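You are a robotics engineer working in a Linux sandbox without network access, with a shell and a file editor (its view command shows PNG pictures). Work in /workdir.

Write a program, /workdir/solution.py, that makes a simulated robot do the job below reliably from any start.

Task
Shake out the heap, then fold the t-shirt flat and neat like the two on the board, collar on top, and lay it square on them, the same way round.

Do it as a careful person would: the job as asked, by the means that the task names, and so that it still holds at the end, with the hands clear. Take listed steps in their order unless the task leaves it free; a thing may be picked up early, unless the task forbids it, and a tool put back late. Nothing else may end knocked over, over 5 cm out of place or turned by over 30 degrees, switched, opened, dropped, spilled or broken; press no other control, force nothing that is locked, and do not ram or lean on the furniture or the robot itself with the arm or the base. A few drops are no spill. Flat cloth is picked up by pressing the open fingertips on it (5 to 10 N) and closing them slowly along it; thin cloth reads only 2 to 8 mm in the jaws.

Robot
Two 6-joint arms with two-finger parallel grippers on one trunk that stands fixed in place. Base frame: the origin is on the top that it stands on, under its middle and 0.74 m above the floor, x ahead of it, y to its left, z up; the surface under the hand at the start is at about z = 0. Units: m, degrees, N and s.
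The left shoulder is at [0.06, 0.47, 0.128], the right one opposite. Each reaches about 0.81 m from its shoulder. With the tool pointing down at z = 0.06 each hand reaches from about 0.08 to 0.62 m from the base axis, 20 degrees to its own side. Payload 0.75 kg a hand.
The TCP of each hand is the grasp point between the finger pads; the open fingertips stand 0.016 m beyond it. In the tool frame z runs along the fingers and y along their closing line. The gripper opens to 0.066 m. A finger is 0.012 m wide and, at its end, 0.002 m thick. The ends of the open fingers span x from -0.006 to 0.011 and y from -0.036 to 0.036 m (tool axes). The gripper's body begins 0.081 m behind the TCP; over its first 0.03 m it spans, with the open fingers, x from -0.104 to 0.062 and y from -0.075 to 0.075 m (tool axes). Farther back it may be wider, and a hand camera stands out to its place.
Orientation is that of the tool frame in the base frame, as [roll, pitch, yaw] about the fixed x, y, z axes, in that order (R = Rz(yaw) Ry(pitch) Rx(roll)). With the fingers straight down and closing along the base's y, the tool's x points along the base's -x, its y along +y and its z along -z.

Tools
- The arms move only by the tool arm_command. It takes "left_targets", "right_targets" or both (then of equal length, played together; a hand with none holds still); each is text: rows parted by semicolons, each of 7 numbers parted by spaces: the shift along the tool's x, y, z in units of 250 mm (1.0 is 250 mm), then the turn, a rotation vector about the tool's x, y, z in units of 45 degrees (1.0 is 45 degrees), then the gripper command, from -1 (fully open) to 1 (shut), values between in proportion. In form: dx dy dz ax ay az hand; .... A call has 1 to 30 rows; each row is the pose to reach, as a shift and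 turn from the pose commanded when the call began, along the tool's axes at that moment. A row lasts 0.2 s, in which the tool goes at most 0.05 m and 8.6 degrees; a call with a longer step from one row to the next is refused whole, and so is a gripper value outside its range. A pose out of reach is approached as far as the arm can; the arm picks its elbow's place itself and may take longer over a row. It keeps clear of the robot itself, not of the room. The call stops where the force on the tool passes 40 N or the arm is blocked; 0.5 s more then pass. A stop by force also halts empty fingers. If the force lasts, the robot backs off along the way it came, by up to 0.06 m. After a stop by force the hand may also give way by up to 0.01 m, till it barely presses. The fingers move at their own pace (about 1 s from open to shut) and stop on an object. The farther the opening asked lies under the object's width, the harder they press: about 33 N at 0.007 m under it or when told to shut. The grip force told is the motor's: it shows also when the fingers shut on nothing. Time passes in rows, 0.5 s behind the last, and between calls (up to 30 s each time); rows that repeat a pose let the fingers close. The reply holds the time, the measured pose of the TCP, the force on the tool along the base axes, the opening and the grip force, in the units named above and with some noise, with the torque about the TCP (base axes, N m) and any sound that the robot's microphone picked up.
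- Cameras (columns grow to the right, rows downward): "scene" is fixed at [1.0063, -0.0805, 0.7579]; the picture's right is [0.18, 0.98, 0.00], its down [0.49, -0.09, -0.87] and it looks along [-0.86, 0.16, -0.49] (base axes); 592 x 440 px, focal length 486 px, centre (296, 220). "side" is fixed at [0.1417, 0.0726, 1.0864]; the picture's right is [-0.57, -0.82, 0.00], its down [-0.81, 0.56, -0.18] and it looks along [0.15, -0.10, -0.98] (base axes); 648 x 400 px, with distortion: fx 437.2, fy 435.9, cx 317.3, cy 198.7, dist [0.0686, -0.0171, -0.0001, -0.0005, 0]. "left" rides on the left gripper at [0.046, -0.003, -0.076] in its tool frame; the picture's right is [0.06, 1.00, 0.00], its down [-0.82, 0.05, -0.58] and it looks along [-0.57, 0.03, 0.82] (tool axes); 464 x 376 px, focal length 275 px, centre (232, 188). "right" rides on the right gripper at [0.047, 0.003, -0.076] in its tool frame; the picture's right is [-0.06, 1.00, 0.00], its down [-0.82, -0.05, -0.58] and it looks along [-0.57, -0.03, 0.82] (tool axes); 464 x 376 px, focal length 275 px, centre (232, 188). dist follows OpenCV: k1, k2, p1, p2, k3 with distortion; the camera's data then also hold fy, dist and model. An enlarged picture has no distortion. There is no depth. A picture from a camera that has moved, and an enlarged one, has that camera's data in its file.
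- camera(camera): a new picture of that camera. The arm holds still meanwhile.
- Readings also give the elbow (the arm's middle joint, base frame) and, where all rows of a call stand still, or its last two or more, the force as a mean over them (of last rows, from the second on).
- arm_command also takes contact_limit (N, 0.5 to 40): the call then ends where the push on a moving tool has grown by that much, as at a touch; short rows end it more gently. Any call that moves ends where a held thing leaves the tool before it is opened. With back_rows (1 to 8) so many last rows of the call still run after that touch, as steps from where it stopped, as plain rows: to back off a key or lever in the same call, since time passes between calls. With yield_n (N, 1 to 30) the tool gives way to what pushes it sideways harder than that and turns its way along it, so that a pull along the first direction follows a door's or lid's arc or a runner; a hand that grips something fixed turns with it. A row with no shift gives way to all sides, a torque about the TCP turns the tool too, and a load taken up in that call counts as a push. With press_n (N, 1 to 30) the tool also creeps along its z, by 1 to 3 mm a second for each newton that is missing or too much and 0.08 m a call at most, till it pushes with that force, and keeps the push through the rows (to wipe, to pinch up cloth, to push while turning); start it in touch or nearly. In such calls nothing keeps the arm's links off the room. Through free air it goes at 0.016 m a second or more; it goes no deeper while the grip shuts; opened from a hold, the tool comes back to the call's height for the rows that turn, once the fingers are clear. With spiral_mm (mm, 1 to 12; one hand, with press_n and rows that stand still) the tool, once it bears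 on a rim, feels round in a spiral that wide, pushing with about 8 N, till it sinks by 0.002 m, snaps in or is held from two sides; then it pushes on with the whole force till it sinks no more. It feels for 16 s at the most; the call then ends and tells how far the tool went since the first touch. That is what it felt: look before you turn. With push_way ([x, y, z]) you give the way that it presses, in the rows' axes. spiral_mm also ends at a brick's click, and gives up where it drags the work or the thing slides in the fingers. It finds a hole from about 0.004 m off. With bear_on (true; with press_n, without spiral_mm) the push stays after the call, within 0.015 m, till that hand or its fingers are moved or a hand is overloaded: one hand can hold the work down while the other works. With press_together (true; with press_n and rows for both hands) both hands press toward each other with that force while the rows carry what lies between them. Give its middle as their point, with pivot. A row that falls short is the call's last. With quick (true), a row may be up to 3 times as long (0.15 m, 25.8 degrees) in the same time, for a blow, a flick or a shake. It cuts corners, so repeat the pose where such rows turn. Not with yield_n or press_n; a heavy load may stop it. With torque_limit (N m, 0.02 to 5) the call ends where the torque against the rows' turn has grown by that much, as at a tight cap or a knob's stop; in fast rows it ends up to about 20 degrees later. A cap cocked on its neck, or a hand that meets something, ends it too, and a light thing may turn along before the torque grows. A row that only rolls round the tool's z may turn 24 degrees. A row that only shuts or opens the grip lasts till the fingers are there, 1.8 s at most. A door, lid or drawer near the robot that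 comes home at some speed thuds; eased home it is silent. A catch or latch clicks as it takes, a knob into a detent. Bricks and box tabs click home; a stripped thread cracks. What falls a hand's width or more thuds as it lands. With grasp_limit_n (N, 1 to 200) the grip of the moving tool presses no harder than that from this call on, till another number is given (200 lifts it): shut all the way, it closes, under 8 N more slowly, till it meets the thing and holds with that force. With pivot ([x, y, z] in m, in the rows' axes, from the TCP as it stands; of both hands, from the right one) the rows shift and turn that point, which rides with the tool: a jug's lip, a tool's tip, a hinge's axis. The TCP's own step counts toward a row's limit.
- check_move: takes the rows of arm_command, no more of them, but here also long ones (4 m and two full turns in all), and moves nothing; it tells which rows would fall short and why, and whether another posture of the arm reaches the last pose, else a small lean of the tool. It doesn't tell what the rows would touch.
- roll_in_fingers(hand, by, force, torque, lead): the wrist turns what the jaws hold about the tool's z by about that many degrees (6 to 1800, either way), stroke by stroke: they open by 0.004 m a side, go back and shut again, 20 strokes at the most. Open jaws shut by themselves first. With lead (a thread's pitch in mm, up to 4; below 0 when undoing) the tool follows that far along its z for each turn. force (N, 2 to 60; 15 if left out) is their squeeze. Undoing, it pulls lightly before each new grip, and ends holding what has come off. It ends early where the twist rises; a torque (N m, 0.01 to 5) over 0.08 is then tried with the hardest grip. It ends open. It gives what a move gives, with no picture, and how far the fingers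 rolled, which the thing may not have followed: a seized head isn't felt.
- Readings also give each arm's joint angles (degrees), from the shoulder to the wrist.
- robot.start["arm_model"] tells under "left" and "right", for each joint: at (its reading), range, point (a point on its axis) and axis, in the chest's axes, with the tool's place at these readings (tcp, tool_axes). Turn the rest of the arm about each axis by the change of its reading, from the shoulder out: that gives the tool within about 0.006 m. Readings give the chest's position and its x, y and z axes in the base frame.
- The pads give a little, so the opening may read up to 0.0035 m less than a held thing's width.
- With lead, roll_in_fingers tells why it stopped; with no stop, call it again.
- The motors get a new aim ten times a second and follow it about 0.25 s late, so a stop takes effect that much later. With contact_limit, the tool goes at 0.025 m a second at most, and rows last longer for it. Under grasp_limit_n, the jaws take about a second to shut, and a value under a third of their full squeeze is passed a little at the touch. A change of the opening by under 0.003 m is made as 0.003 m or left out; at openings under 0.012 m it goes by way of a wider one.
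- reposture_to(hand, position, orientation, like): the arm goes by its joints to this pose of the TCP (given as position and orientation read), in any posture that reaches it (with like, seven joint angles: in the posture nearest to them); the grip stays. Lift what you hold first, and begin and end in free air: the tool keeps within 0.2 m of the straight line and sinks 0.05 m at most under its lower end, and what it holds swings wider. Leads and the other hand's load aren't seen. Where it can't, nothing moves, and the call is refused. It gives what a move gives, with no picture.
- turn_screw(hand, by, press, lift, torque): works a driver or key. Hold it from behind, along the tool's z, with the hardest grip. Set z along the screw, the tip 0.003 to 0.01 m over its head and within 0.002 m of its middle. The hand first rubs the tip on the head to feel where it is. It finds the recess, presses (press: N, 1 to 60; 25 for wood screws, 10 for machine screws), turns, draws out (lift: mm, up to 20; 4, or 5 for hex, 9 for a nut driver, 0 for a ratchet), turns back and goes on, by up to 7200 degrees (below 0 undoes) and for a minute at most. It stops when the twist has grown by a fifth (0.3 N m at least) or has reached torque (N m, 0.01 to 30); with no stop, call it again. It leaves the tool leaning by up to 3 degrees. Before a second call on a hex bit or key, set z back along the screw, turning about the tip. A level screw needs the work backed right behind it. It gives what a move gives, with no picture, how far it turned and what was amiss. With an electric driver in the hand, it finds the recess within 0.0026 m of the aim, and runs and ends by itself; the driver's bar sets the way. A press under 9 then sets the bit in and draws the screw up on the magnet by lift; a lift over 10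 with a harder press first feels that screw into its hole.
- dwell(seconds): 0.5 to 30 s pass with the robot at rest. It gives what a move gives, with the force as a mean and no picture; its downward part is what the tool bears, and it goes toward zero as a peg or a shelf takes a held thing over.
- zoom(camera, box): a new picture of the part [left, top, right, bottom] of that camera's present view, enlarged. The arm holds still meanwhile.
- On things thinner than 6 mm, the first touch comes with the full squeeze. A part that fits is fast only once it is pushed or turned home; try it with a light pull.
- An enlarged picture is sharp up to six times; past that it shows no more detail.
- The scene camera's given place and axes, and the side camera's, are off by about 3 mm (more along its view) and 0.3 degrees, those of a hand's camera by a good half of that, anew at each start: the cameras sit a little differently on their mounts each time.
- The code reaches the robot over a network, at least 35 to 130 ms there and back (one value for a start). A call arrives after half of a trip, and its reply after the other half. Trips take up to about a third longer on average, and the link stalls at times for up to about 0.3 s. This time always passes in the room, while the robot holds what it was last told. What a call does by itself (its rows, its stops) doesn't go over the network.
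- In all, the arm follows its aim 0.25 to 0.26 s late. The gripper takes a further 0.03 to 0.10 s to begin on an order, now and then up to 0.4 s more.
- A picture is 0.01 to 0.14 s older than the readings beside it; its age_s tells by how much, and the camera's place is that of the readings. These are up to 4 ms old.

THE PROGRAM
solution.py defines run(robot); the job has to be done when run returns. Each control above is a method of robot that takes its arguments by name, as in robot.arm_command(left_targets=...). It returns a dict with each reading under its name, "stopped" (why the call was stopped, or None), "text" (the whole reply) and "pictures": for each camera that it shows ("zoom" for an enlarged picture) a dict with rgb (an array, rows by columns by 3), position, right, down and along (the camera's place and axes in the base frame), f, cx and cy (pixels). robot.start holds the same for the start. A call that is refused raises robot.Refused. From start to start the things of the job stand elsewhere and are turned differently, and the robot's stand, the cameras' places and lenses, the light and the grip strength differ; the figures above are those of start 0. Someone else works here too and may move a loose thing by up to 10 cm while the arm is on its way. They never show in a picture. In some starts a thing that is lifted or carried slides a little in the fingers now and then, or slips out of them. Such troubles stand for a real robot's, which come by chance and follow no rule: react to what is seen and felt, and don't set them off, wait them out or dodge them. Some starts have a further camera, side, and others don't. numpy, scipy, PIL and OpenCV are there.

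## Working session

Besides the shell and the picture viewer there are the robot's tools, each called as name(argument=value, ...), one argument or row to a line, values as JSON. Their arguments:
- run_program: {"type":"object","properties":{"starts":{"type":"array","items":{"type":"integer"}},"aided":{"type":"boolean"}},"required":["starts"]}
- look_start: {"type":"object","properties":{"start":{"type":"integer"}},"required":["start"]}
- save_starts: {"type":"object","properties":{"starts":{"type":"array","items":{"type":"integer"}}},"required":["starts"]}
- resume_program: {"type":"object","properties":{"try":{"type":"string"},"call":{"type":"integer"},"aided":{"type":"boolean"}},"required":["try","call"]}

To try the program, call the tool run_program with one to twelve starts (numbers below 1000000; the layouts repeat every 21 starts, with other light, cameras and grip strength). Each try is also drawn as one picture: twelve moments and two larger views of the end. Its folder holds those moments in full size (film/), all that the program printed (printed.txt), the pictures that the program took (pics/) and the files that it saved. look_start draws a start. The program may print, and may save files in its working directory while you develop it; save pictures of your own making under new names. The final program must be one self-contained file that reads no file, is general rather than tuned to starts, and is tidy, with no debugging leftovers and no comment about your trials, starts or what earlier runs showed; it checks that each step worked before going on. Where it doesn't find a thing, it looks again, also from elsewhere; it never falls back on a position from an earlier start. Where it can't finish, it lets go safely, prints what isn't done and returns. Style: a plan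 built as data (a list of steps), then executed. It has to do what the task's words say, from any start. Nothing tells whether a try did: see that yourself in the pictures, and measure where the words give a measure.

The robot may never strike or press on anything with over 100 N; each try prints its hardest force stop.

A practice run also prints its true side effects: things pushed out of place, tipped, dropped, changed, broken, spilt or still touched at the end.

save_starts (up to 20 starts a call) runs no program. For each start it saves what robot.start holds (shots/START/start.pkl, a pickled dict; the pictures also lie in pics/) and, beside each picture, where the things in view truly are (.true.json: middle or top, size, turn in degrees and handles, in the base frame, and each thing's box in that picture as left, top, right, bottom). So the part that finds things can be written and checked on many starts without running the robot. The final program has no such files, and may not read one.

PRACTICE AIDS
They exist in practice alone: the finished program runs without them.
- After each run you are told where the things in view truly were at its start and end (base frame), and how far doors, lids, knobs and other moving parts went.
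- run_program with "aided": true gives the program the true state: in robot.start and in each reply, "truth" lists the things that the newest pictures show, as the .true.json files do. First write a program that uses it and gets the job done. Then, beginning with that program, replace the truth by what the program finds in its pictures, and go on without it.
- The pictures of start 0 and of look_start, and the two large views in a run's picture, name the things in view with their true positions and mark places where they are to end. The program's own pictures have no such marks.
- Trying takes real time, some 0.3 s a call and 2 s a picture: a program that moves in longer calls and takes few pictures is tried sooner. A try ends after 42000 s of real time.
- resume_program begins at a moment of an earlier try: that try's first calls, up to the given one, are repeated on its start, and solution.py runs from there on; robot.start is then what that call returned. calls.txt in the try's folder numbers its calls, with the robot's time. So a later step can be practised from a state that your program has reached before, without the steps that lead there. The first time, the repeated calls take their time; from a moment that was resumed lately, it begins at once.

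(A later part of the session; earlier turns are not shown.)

View /workdir/tmp/o.png

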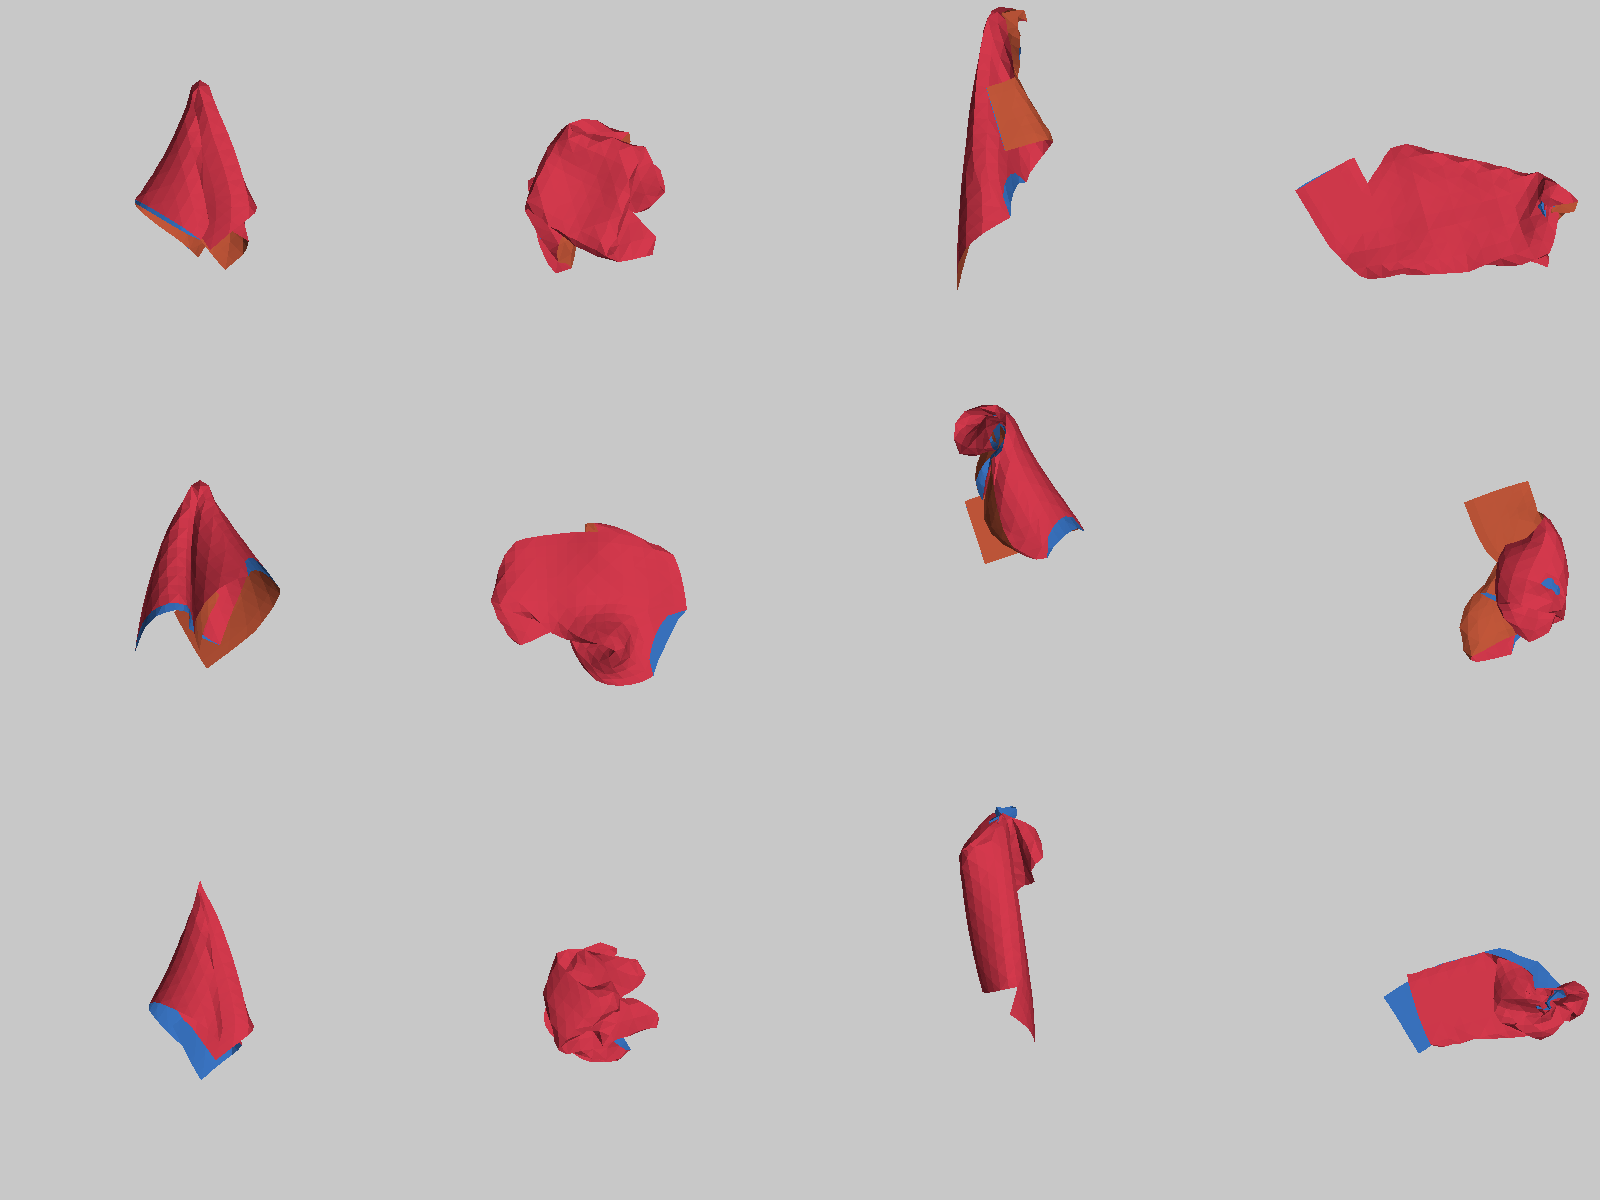

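```bash
cd /workdir; ls; ls sim dev tmp runs
```

```text
dev
pics
runs
shots
sim
solution.py
start0
tmp
dev:
dry.py
e1.py
e2.py
e3.py
lib0.py

runs:
004_start9
005_start0
005_start1
005_start10
005_start12
005_start18
005_start2
005_start20
005_start24
005_start3
005_start4
005_start6
005_start9
006_start0
006_start1
006_start12
006_start14
006_start16
006_start17
006_start18
006_start20
006_start22
006_start4
006_start8
006_start9

sim:
cloth.py
jit.py
t1.py

tmp:
lg.sh
log.txt
o.png
scene_0.png
scene_12.png
scene_18.png
scene_6.png
show.py
side_0.png
side_12.png
side_18.png
side_6.png
util.py
```

```bash
cd /workdir; cat sim/cloth.py; cat sim/t1.py; wc sim/jit.py
```

```text
import numpy as np
from jit import jit
# shirt pattern: s across, t from hem
PAT = dict(hw=0.168, L=0.44, neck=0.054, sh=0.405, pit=0.28, tipu=(0.265, 0.355), tipl=(0.212, 0.255))
def mesh(h=0.018, double=True, P=PAT):
    nx = int(round(P['hw'] / h)) * 2; na = int(round(P['pit'] / h)); nb = int(round((P['sh'] - P['pit']) / h)); ns = max(3, int(round(0.09 / h)))
    ids = {}; uv = []; tris = []; tside = []; tuv = []
    def vid(key, p):
        if key not in ids: ids[key] = len(uv); uv.append(p)
        return ids[key]
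    for side in ((0, 1) if double else (0,)):
        def body(i, j):
            s = (2 * i / nx - 1) * P['hw']; a = abs(s)
            top = P['L'] - (P['L'] - P['sh']) * (a - P['neck']) / (P['hw'] - P['neck']) if a >= P['neck'] else P['L'] - (0.045 if side == 0 and double else 0.018) * np.sqrt(1 - (a / P['neck']) ** 2)
            t = P['pit'] * j / na if j <= na else P['pit'] + (top - P['pit']) * (j - na) / nb
            seam = (i in (0, nx) and j <= na) or (j == na + nb and a >= P['neck'] - 1e-6)
            return vid(('b', i, j, 0 if seam else side), (s, t))
        def slv(sg, i, j):
            if i == 0: return body(nx if sg > 0 else 0, na + j)
            a = np.array([P['hw'], P['pit'] + (P['sh'] - P['pit']) * j / nb]); b = np.array(P['tipl']) + (np.array(P['tipu']) - P['tipl']) * j / nb
            p = a + (b - a) * i / ns
            return vid(('s', sg, i, j, 0 if j in (0, nb) else side), (sg * p[0], p[1]))
        def quad(a, b, c, d, k):
            for t in ([(a, b, c), (a, c, d)] if k % 2 else [(a, b, d), (b, c, d)]): tris.append(t); tside.append(side)
        for i in range(nx):
            for j in range(na + nb): quad(body(i, j), body(i + 1, j), body(i + 1, j + 1), body(i, j + 1), i + j + 1)
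        for sg in (-1, 1):
            for i in range(ns):
                for j in range(nb): quad(slv(sg, i, j), slv(sg, i + 1, j), slv(sg, i + 1, j + 1), slv(sg, i, j + 1), i + j + (ns + nb) % 2 + 1)
    uv = np.array(uv); T = np.array(tris); tside = np.array(tside)
    u, v = uv[T[:, 1]] - uv[T[:, 0]], uv[T[:, 2]] - uv[T[:, 0]]
    fl = ((u[:, 0] * v[:, 1] - u[:, 1] * v[:, 0]) < 0) != (tside == 1); T[fl] = T[fl][:, ::-1]
    lay = np.zeros(len(uv)); lay[np.unique(T[tside == 0])] += 1; lay[np.unique(T[tside == 1])] -= 1
    key = [ids['b', 0, 0, 0], ids['b', nx, 0, 0], ids['s', -1, ns, nb, 0], ids['s', 1, ns, nb, 0], ids['b', nx // 2, na + nb, int(double)]]
    return uv, T, tside, lay if double else lay * 0, key
broad = jit('''
def broad(X:'v',V:'v',T:'i',nt:int,TE:'i',E:'i',own:'i',LO:'v',HI:'v',head:'i',nxt:'i',ent:'i',stamp:'i',CP:'i',cap:int,UV:'v',vm:'v',tau:float,rad:float,cell:float):
    for i in range(8192): head[i]=-1
    ne=0
    nc=0
    ic=1.0/cell
    v0=vm[0]
    for t in range(nt):
        a=T[3*t]
        b=T[3*t+1]
        c=T[3*t+2]
        lo=min(min(X[a],X[b]),X[c])
        hi=max(max(X[a],X[b]),X[c])
        lo=lo+min(min(min(V[a],V[b]),V[c])-v0,0.0)*tau-rad*0.5
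        hi=hi+max(max(max(V[a],V[b]),V[c])-v0,0.0)*tau+rad*0.5
        hi=min(hi,lo+0.1)
        LO[t]=lo
        HI[t]=hi
        stamp[t]=-1
        for ix in range(floor(vx(lo)*ic),floor(vx(hi)*ic)+1):
          for iy in range(floor(vy(lo)*ic),floor(vy(hi)*ic)+1):
            for iz in range(floor(vz(lo)*ic),floor(vz(hi)*ic)+1):
                k=(ix*331+iy*23+iz*2477)&8191
                e=head[k]
                while e>=0:
                    u=ent[e]
                    e=nxt[e]
                    if u==t or stamp[u]==t: continue
                    stamp[u]=t
                    if anylt(hi,LO[u]) or anylt(HI[u],lo): continue
                    if nc>cap-20: continue
                    for w in range(2):
                        p=t
                        q=u
                        if w:
                            p=u
                            q=t
                        for j in range(3):
                            v=T[3*p+j]
                            if own[v]!=p or v==T[3*q] or v==T[3*q+1] or v==T[3*q+2]: continue
                            m=(V[v]-v0)*tau
                            if anylt(X[v]+max(m,0.0)+rad*0.5,LO[q]) or anylt(HI[q],X[v]+min(m,0.0)-rad*0.5): continue
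                            CP[5*nc]=0
                            CP[5*nc+1]=v
                            CP[5*nc+2]=T[3*q]
                            CP[5*nc+3]=T[3*q+1]
                            CP[5*nc+4]=T[3*q+2]
                            nc+=1
                    for j in range(3):
                        e1=TE[3*t+j]
                        if e1<0: continue
                        a=E[2*e1]
                        b=E[2*e1+1]
                        l1=min(X[a],X[b])+min(min(V[a],V[b])-v0,0.0)*tau-rad
                        h1=max(X[a],X[b])+max(max(V[a],V[b])-v0,0.0)*tau+rad
                        for jj in range(3):
                            e2=TE[3*u+jj]
                            if e2<0: continue
                            c=E[2*e2]
                            d=E[2*e2+1]
                            if a==c or a==d or b==c or b==d: continue
                            if anylt(h1,min(X[c],X[d])+min(min(V[c],V[d])-v0,0.0)*tau) or anylt(max(X[c],X[d])+max(max(V[c],V[d])-v0,0.0)*tau,l1): continue
                            CP[5*nc]=1
                            CP[5*nc+1]=a
                            CP[5*nc+2]=b
                            CP[5*nc+3]=c
                            CP[5*nc+4]=d
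                            nc+=1
                if ne<400000:
                    ent[ne]=t
                    nxt[ne]=head[k]
                    head[k]=ne
                    ne+=1
    return nc
''')
narrow = jit('''
def narrow(X:'v',V:'v',CP:'i',nc:int,CI:'i',CW:'v',CN:'v',UV:'v',tau:float,th:float,mar:float):
    n=0
    for k in range(nc):
        a=CP[5*k+1]
        b=CP[5*k+2]
        c=CP[5*k+3]
        d=CP[5*k+4]
        if CP[5*k]==0:
            u=X[c]-X[b]
            v=X[d]-X[b]
            r=X[a]-X[b]
            uu=dot(u,u)
            uv=dot(u,v)
            vv=dot(v,v)
            ru=dot(r,u)
            rv=dot(r,v)
            de=1.0/(uu*vv-uv*uv+1e-16)
            s=(ru*vv-rv*uv)*de
            t=(rv*uu-ru*uv)*de
            if s<-0.12 or t<-0.12 or s+t>1.12: continue
            nn=r-u*s-v*t
            s=max(s,0.0)
            t=max(t,0.0)
            de=1.0/max(s+t,1.0)
            s*=de
            t*=de
            w=vec(1.0,s+t-1.0,-s,-t)
            nn=r-u*s-v*t
        else:
            u=X[b]-X[a]
            v=X[d]-X[c]
            r=X[a]-X[c]
            uu=dot(u,u)
            uv=dot(u,v)
            vv=dot(v,v)
            de=uu*vv-uv*uv
            if de<0.02*uu*vv: continue
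            ru=dot(r,u)
            rv=dot(r,v)
            de=1.0/de
            s=(uv*rv-vv*ru)*de
            if s<0.02 or s>0.98: continue
            t=(uu*rv-uv*ru)*de
            if t<0.02 or t>0.98: continue
            w=vec(1.0-s,s,t-1.0,-t)
            nn=r+u*s-v*t
        dd=sqrt(dot(nn,nn))
        if dd<0.00025: continue
        nn=nn/dd
        vn=dot(nn,V[a]*vx(w)+V[b]*vy(w)+V[c]*vz(w)+V[d]*vw(w))
        if dd+min(vn,0.0)*tau>th+mar: continue
        CI[4*n]=a
        CI[4*n+1]=b
        CI[4*n+2]=c
        CI[4*n+3]=d
        CW[n]=w
        CN[n]=vec(vx(nn),vy(nn),vz(nn),min(th,dd+0.0002))
        n+=1
    return n
''')
sub = jit('''
def sub(X:'v',P:'v',V:'v',W:'f',n:int,E:'i',EL:'v',ne:int,B:'i',BK:'v',nb:int,CI:'i',CW:'v',CN:'v',nc:int,AI:'i',AV:'v',na:int,TI:'i',TD:'f',ntet:int,
        GZ:'f',PN:'v',steps:int,dt:float,drag:float,damp:float,kb:float,mu:float,mug:float):
    g=vec(0.0,0.0,-9.81)*dt
    xy=vec(1.0,1.0,0.0)
    idt=1.0/dt
    for it in range(steps):
        for i in range(n):
            P[i]=X[i]
            X[i]+=(V[i]*drag+g)*dt
        for k in range(na): X[AI[k]]=P[AI[k]]+AV[k]*dt
        for k in range(ntet):
            x0=X[TI[k]]
            for i in range(n):
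                d=X[i]-x0
                l=dot(d,d)
                m=TD[k*n+i]
                if l>m*m and W[i]>0.0: X[i]=x0+d*(m/sqrt(l))
        for k in range(nb):
            a=B[4*k]
            b=B[4*k+1]
            c=B[4*k+2]
            e=B[4*k+3]
            w=BK[k]
            x0=X[a]
            d=(X[b]-x0)*vy(w)+(X[c]-x0)*vz(w)+(X[e]-x0)*vw(w)
            x0=P[a]
            d=d*kb+(d-(P[b]-x0)*vy(w)-(P[c]-x0)*vz(w)-(P[e]-x0)*vw(w))*damp
            X[a]-=d*vx(w)*W[a]
            X[b]-=d*vy(w)*W[b]
            X[c]-=d*vz(w)*W[c]
            X[e]-=d*vw(w)*W[e]
        for k in range(ne):
            a=E[2*k]
            b=E[2*k+1]
            d=X[a]-X[b]
            l=sqrt(dot(d,d))+1e-9
            w=EL[k]
            m=l-vx(w)
            if m<0.0: m*=vz(w)
            else: m*=vy(w)
            d*=(m+0.15*vy(w)*dot(d,d-P[a]+P[b])/l)/(l*(W[a]+W[b]+1e-9))
            X[a]-=d*W[a]
            X[b]+=d*W[b]
        for k in range(nc):
            a=CI[4*k]
            b=CI[4*k+1]
            c=CI[4*k+2]
            e=CI[4*k+3]
            w=CW[k]
            nn=CN[k]
            x0=X[a]
            d=(X[b]-x0)*vy(w)+(X[c]-x0)*vz(w)+(X[e]-x0)*vw(w)
            m=vw(nn)-dot(d,nn)
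            if m<=0.0: continue
            x0=P[a]
            d-=(P[b]-x0)*vy(w)+(P[c]-x0)*vz(w)+(P[e]-x0)*vw(w)
            nn*=vec(1.0,1.0,1.0)
            d-=nn*dot(d,nn)
            d=nn*m-d*min(1.0,mu*m/(sqrt(dot(d,d))+1e-12))
            u=w*vec(W[a],W[b],W[c],W[e])
            l=u*w
            d/=vx(l)+vy(l)+vz(l)+vw(l)+0.02
            X[a]+=d*vx(u)
            X[b]+=d*vy(u)
            X[c]+=d*vz(u)
            X[e]+=d*vw(u)
        for i in range(n):
            x0=X[i]
            nn=PN[i]
            m=GZ[i]-dot(x0,nn)
            if m>0.0 and W[i]>0.0:
                d=x0-P[i]
                d-=nn*dot(d,nn)
                x0+=nn*m-d*min(1.0,mug*m/(sqrt(dot(d,d))+1e-12))
                X[i]=x0
            V[i]=(x0-P[i])*idt
    return 0
''')
# nearest obstacle plane per vertex. boxes: centre, (cos,sin,0), half sizes, (radius of rounding)
obst = jit('''
def obst(X:'v',n:int,O:'v',no:int,GZ:'f',PN:'v',th:float):
    for i in range(n):
        best=9.0
        x=X[i]
        bn=vec(0.0,0.0,1.0)
        for k in range(no):
            r=x-O[5*k]
            q=vec(dot(r,O[5*k+1]),dot(r,O[5*k+2]),dot(r,O[5*k+3]))
            h=O[5*k+4]
            rad=vw(h)
            d=(q-max(min(q,h),-h))*vec(1.0,1.0,1.0)
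            l=sqrt(dot(d,d))
            if l-rad>=best: continue
            if l<1e-6:
                e=h-abs(q)
                d=vec(0.0,0.0,1.0)
                l=-vz(e)
                if -vx(e)>l:
                    l=-vx(e)
                    d=vec(vx(q)/(abs(vx(q))+1e-12),0.0,0.0)
                if -vy(e)>l:
                    l=-vy(e)
                    d=vec(0.0,vy(q)/(abs(vy(q))+1e-12),0.0)
            else: d=d/l
            best=l-rad
            bn=O[5*k+1]*vx(d)+O[5*k+2]*vy(d)+O[5*k+3]*vz(d)
        PN[i]=bn
        GZ[i]=dot(x,bn)+min(th-best,0.0004)
    return 0
''')
def v4(a):
    a = np.asarray(a, 'f4'); o = np.zeros(a.shape[:-1] + (4,), 'f4'); o[..., :a.shape[-1]] = a; return o
class Cloth:
    def __init__(s, h=0.018, double=True, bend=0.02, mu=0.5, mug=0.5, th=0.0025):
        s.uv, T, s.tside, s.lay, s.key = mesh(h, double); s.T = np.ascontiguousarray(T, 'i4'); n = s.n = len(s.uv); s.h = h; s.double = double
        s.mu, s.mug, s.th, s.bend = mu, mug, th, bend
        ed = {}
        for t, tri in enumerate(T):
            for j in range(3): ed.setdefault(tuple(sorted((tri[j], tri[(j + 1) % 3]))), []).append((t, j))
        keys = list(ed); np.random.RandomState(0).shuffle(keys); s.E = np.array(keys, 'i4'); s.TE = -np.ones((len(T), 3), 'i4'); B = []; K = []
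        for e, k in enumerate(keys):
            l = ed[k]; s.TE[l[0]] = e
            if len(l) == 2 and s.tside[l[0][0]] == s.tside[l[1][0]]:
                q = [*k] + [T[t][(j + 2) % 3] for t, j in l]; w = np.linalg.svd(np.vstack([np.ones(4), s.uv[q].T]))[2][-1]; B.append(q); K.append(w)
        s.B = np.array(B, 'i4'); s.BK = np.array(K, 'f4')
        d = s.uv[s.E[:, 0]] - s.uv[s.E[:, 1]]; L = np.linalg.norm(d, axis=1); diag = np.abs(d).min(1) > 0.45 * np.abs(d).max(1)
        s.EL = v4(np.stack([L, np.where(diag, 0.25, 1.0), np.where(diag, 0.01, 0.05)], 1))
        s.own = np.zeros(n, 'i4'); s.own[T.ravel()] = np.repeat(np.arange(len(T)), 3)
        z = lambda *a: np.zeros(a, 'f4'); zi = lambda *a: np.zeros(a, 'i4'); s.cap = 300000
        s.X, s.P, s.V, s.PN, s.GZ = z(n, 4), z(n, 4), z(n, 4), z(n, 4), z(n); s.W = np.ones(n, 'f4'); s.UV = v4(s.uv)
        s.LO, s.HI, s.head, s.nxt, s.ent, s.stamp = z(len(T), 4), z(len(T), 4), zi(8192), zi(400000), zi(400000), zi(len(T))
        s.CP, s.CI, s.CW, s.CN = zi(s.cap * 5), zi(s.cap * 4), z(s.cap, 4), z(s.cap, 4); s.O = z(0, 5, 4); s.still = 0
    def flat(s, c=(0, 0), ang=0, up=True):
        a = np.radians(ang); e = np.array([np.cos(a), np.sin(a)]); r = np.array([e[1], -e[0]]) * (1 if up else -1)
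        s.X[:, :2] = np.array(c) + np.outer(s.uv[:, 1] - 0.22, e) + np.outer(s.uv[:, 0], r); s.X[:, 2] = 0.004 + s.lay * 0.0013 * (1 if up else -1); s.V[:] = 0; s.still = 0
    def boxes(s, bs):
        s.O = np.array([[[*c, 0], [*R[:, 0], 0], [*R[:, 1], 0], [*R[:, 2], 0], [*h, r]] for c, R, h, r in bs], 'f4')
    def step(s, ai=None, target=None, tet=(), T=0.02, dt=0.001, inner=4):
        if ai is None or not len(ai):
            if s.still > 12: return
            ai = np.zeros(0, 'i4'); av = np.zeros((0, 4), 'f4')
        else: ai = np.asarray(ai, 'i4'); av = v4((target - s.X[ai, :3]) / T); s.still = 0
        s.W[:] = 1; s.W[ai] = 0
        TI = np.array([t[0] for t in tet], 'i4'); TD = np.array([t[1] for t in tet], 'f4')
        X0 = s.X.copy(); vm = s.V.mean(0, keepdims=True)
        nc = broad(s.X, s.V, s.T, len(s.T), s.TE, s.E, s.own, s.LO, s.HI, s.head, s.nxt, s.ent, s.stamp, s.CP, s.cap, s.UV, vm, T, s.th + 0.002, s.h * 1.7)
        for i in range(round(T / dt / inner)):
            m = narrow(s.X, s.V, s.CP, nc, s.CI, s.CW, s.CN, s.UV, inner * dt, s.th, 0.0008)
            obst(s.X, s.n, s.O, len(s.O), s.GZ, s.PN, s.th / 2)
            sub(s.X, s.P, s.V, s.W, s.n, s.E, s.EL, len(s.E), s.B, s.BK, len(s.B), s.CI, s.CW, s.CN, m, ai, av, len(ai), TI, TD, len(TI), s.GZ, s.PN, inner, dt, 1 - 1.5 * dt, 0.06, s.bend, s.mu, s.mug)
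        s.stat = nc, m
        s.still = s.still + 1 if np.percentile(np.abs(s.X - X0).max(1), 98) < 0.012 * T else 0
raster = jit('''
def raster(Q:'v',T:'i',nt:int,Z:'f',ID:'i',BA:'v',w:int,h:int):
    for t in range(nt):
        a=Q[T[3*t]]
        b=Q[T[3*t+1]]
        c=Q[T[3*t+2]]
        if vz(min(min(a,b),c))<=0.0: continue
        lo=max(min(min(a,b),c),0.0)
        hi=min(max(max(a,b),c),vec(w-1,h-1,0.0))
        u=b-a
        v=c-a
        de=vx(u)*vy(v)-vy(u)*vx(v)
        if abs(de)<1e-9 or vx(lo)>w or vy(lo)>h: continue
        de=1.0/de
        for y in range(floor(vy(lo)),floor(vy(hi))+1):
            for x in range(floor(vx(lo)),floor(vx(hi))+1):
                px=x+0.5-vx(a)
                py=y+0.5-vy(a)
                s=(px*vy(v)-py*vx(v))*de
                r=(py*vx(u)-px*vy(u))*de
                if s<0.0 or r<0.0 or s+r>1.0: continue
                z=vz(a+u*s+v*r)
                k=y*w+x
                if z>Z[k]:
                    Z[k]=z
                    ID[k]=t
                    BA[k]=vec(1.0-s-r,s,r)
    return 0
''')
import time,cv2,sys
from cloth import *
def view(c,ax,cen,sc=600):
    X=c.X[:,:3]-cen; Q=v4(np.stack([X@ax[0]*sc+200,X@ax[1]*sc+200,X@ax[2]+5],1)); Z=np.zeros(160000,'f4'); ID=-np.ones(160000,'i4'); BA=np.zeros((160000,4),'f4')
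    raster(Q,c.T,len(c.T),Z,ID,BA,400,400); P=X[c.T]; N=np.cross(P[:,1]-P[:,0],P[:,2]-P[:,0]); N/=np.linalg.norm(N,axis=1)[:,None]+1e-12
    sh=.35+.65*abs(N@(np.array(ax[2])*.9+np.array(ax[0])*.3)); out=(N@ax[2]>0)
    col=np.where(out[:,None],np.where(c.tside[:,None]==0,[80,60,220],[60,90,200]),[200,120,60])*sh[:,None]
    return np.where(ID[:,None]>=0,col[ID],200).reshape(400,400,3).astype('u1')
ims=[]
for dbl,h,bend in ((True,.018,.01),(True,.018,.04),(False,.016,.02)):
    c=Cloth(h,dbl,bend); c.boxes([((0,0,-.1),np.eye(3),(2,2,.1),0)]); c.flat(); row=[]; t0=time.time(); T=0
    def move(i,to,dur):
        global T
        ai=np.where(np.linalg.norm(c.X[:,:3]-c.X[i,:3],axis=1)<h*.9)[0]; p0=c.X[ai,:3].copy(); n=int(dur/.02); d=np.array(to)-c.X[i,:3]
        tet=[(i,np.linalg.norm(c.uv-c.uv[i],axis=1)*1.02+.02)]
        for k in range(n): c.step(ai,p0+d*(.5-.5*np.cos(np.pi*(k+1)/n)),tet)
        T+=dur
    top=np.array([[1,0,0],[0,-1,0],[0,0,1.]]); side=np.array([[1,0,0],[0,0,-1],[0,-1,0.]])
    i=np.argmin(np.linalg.norm(c.uv-[.02,.22],axis=1)); move(i,[0,0,.45],2); move(i,[0,0,.45],.6); row.append(view(c,side,[0,0,.25]))
    move(i,[0,0,.1],1.5)
    for k in range(40): c.step()
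    T+=.8; row.append(view(c,top,[0,0,0])); print('heap h',c.X[:,2].max(),c.stat)
    move(c.key[0],[0,0,.62],2.5); move(c.key[0],[0,0,.5],.3); move(c.key[0],[0,0,.62],.3);move(c.key[0],[0,0,.62],1); row.append(view(c,side,[0,0,.32])); print(np.linalg.norm(c.X[c.key,:3]-c.X[c.key[0],:3],axis=1))
    move(c.key[0],[.5,0,.03],3); row.append(view(c,top,[.25,0,0]))
    print(c.n,'sim',T,'wall',time.time()-t0,c.stat); ims.append(np.hstack(row))
cv2.imwrite('../tmp/o.png',np.vstack(ims))
  174  1498 11013 sim/jit.py
```

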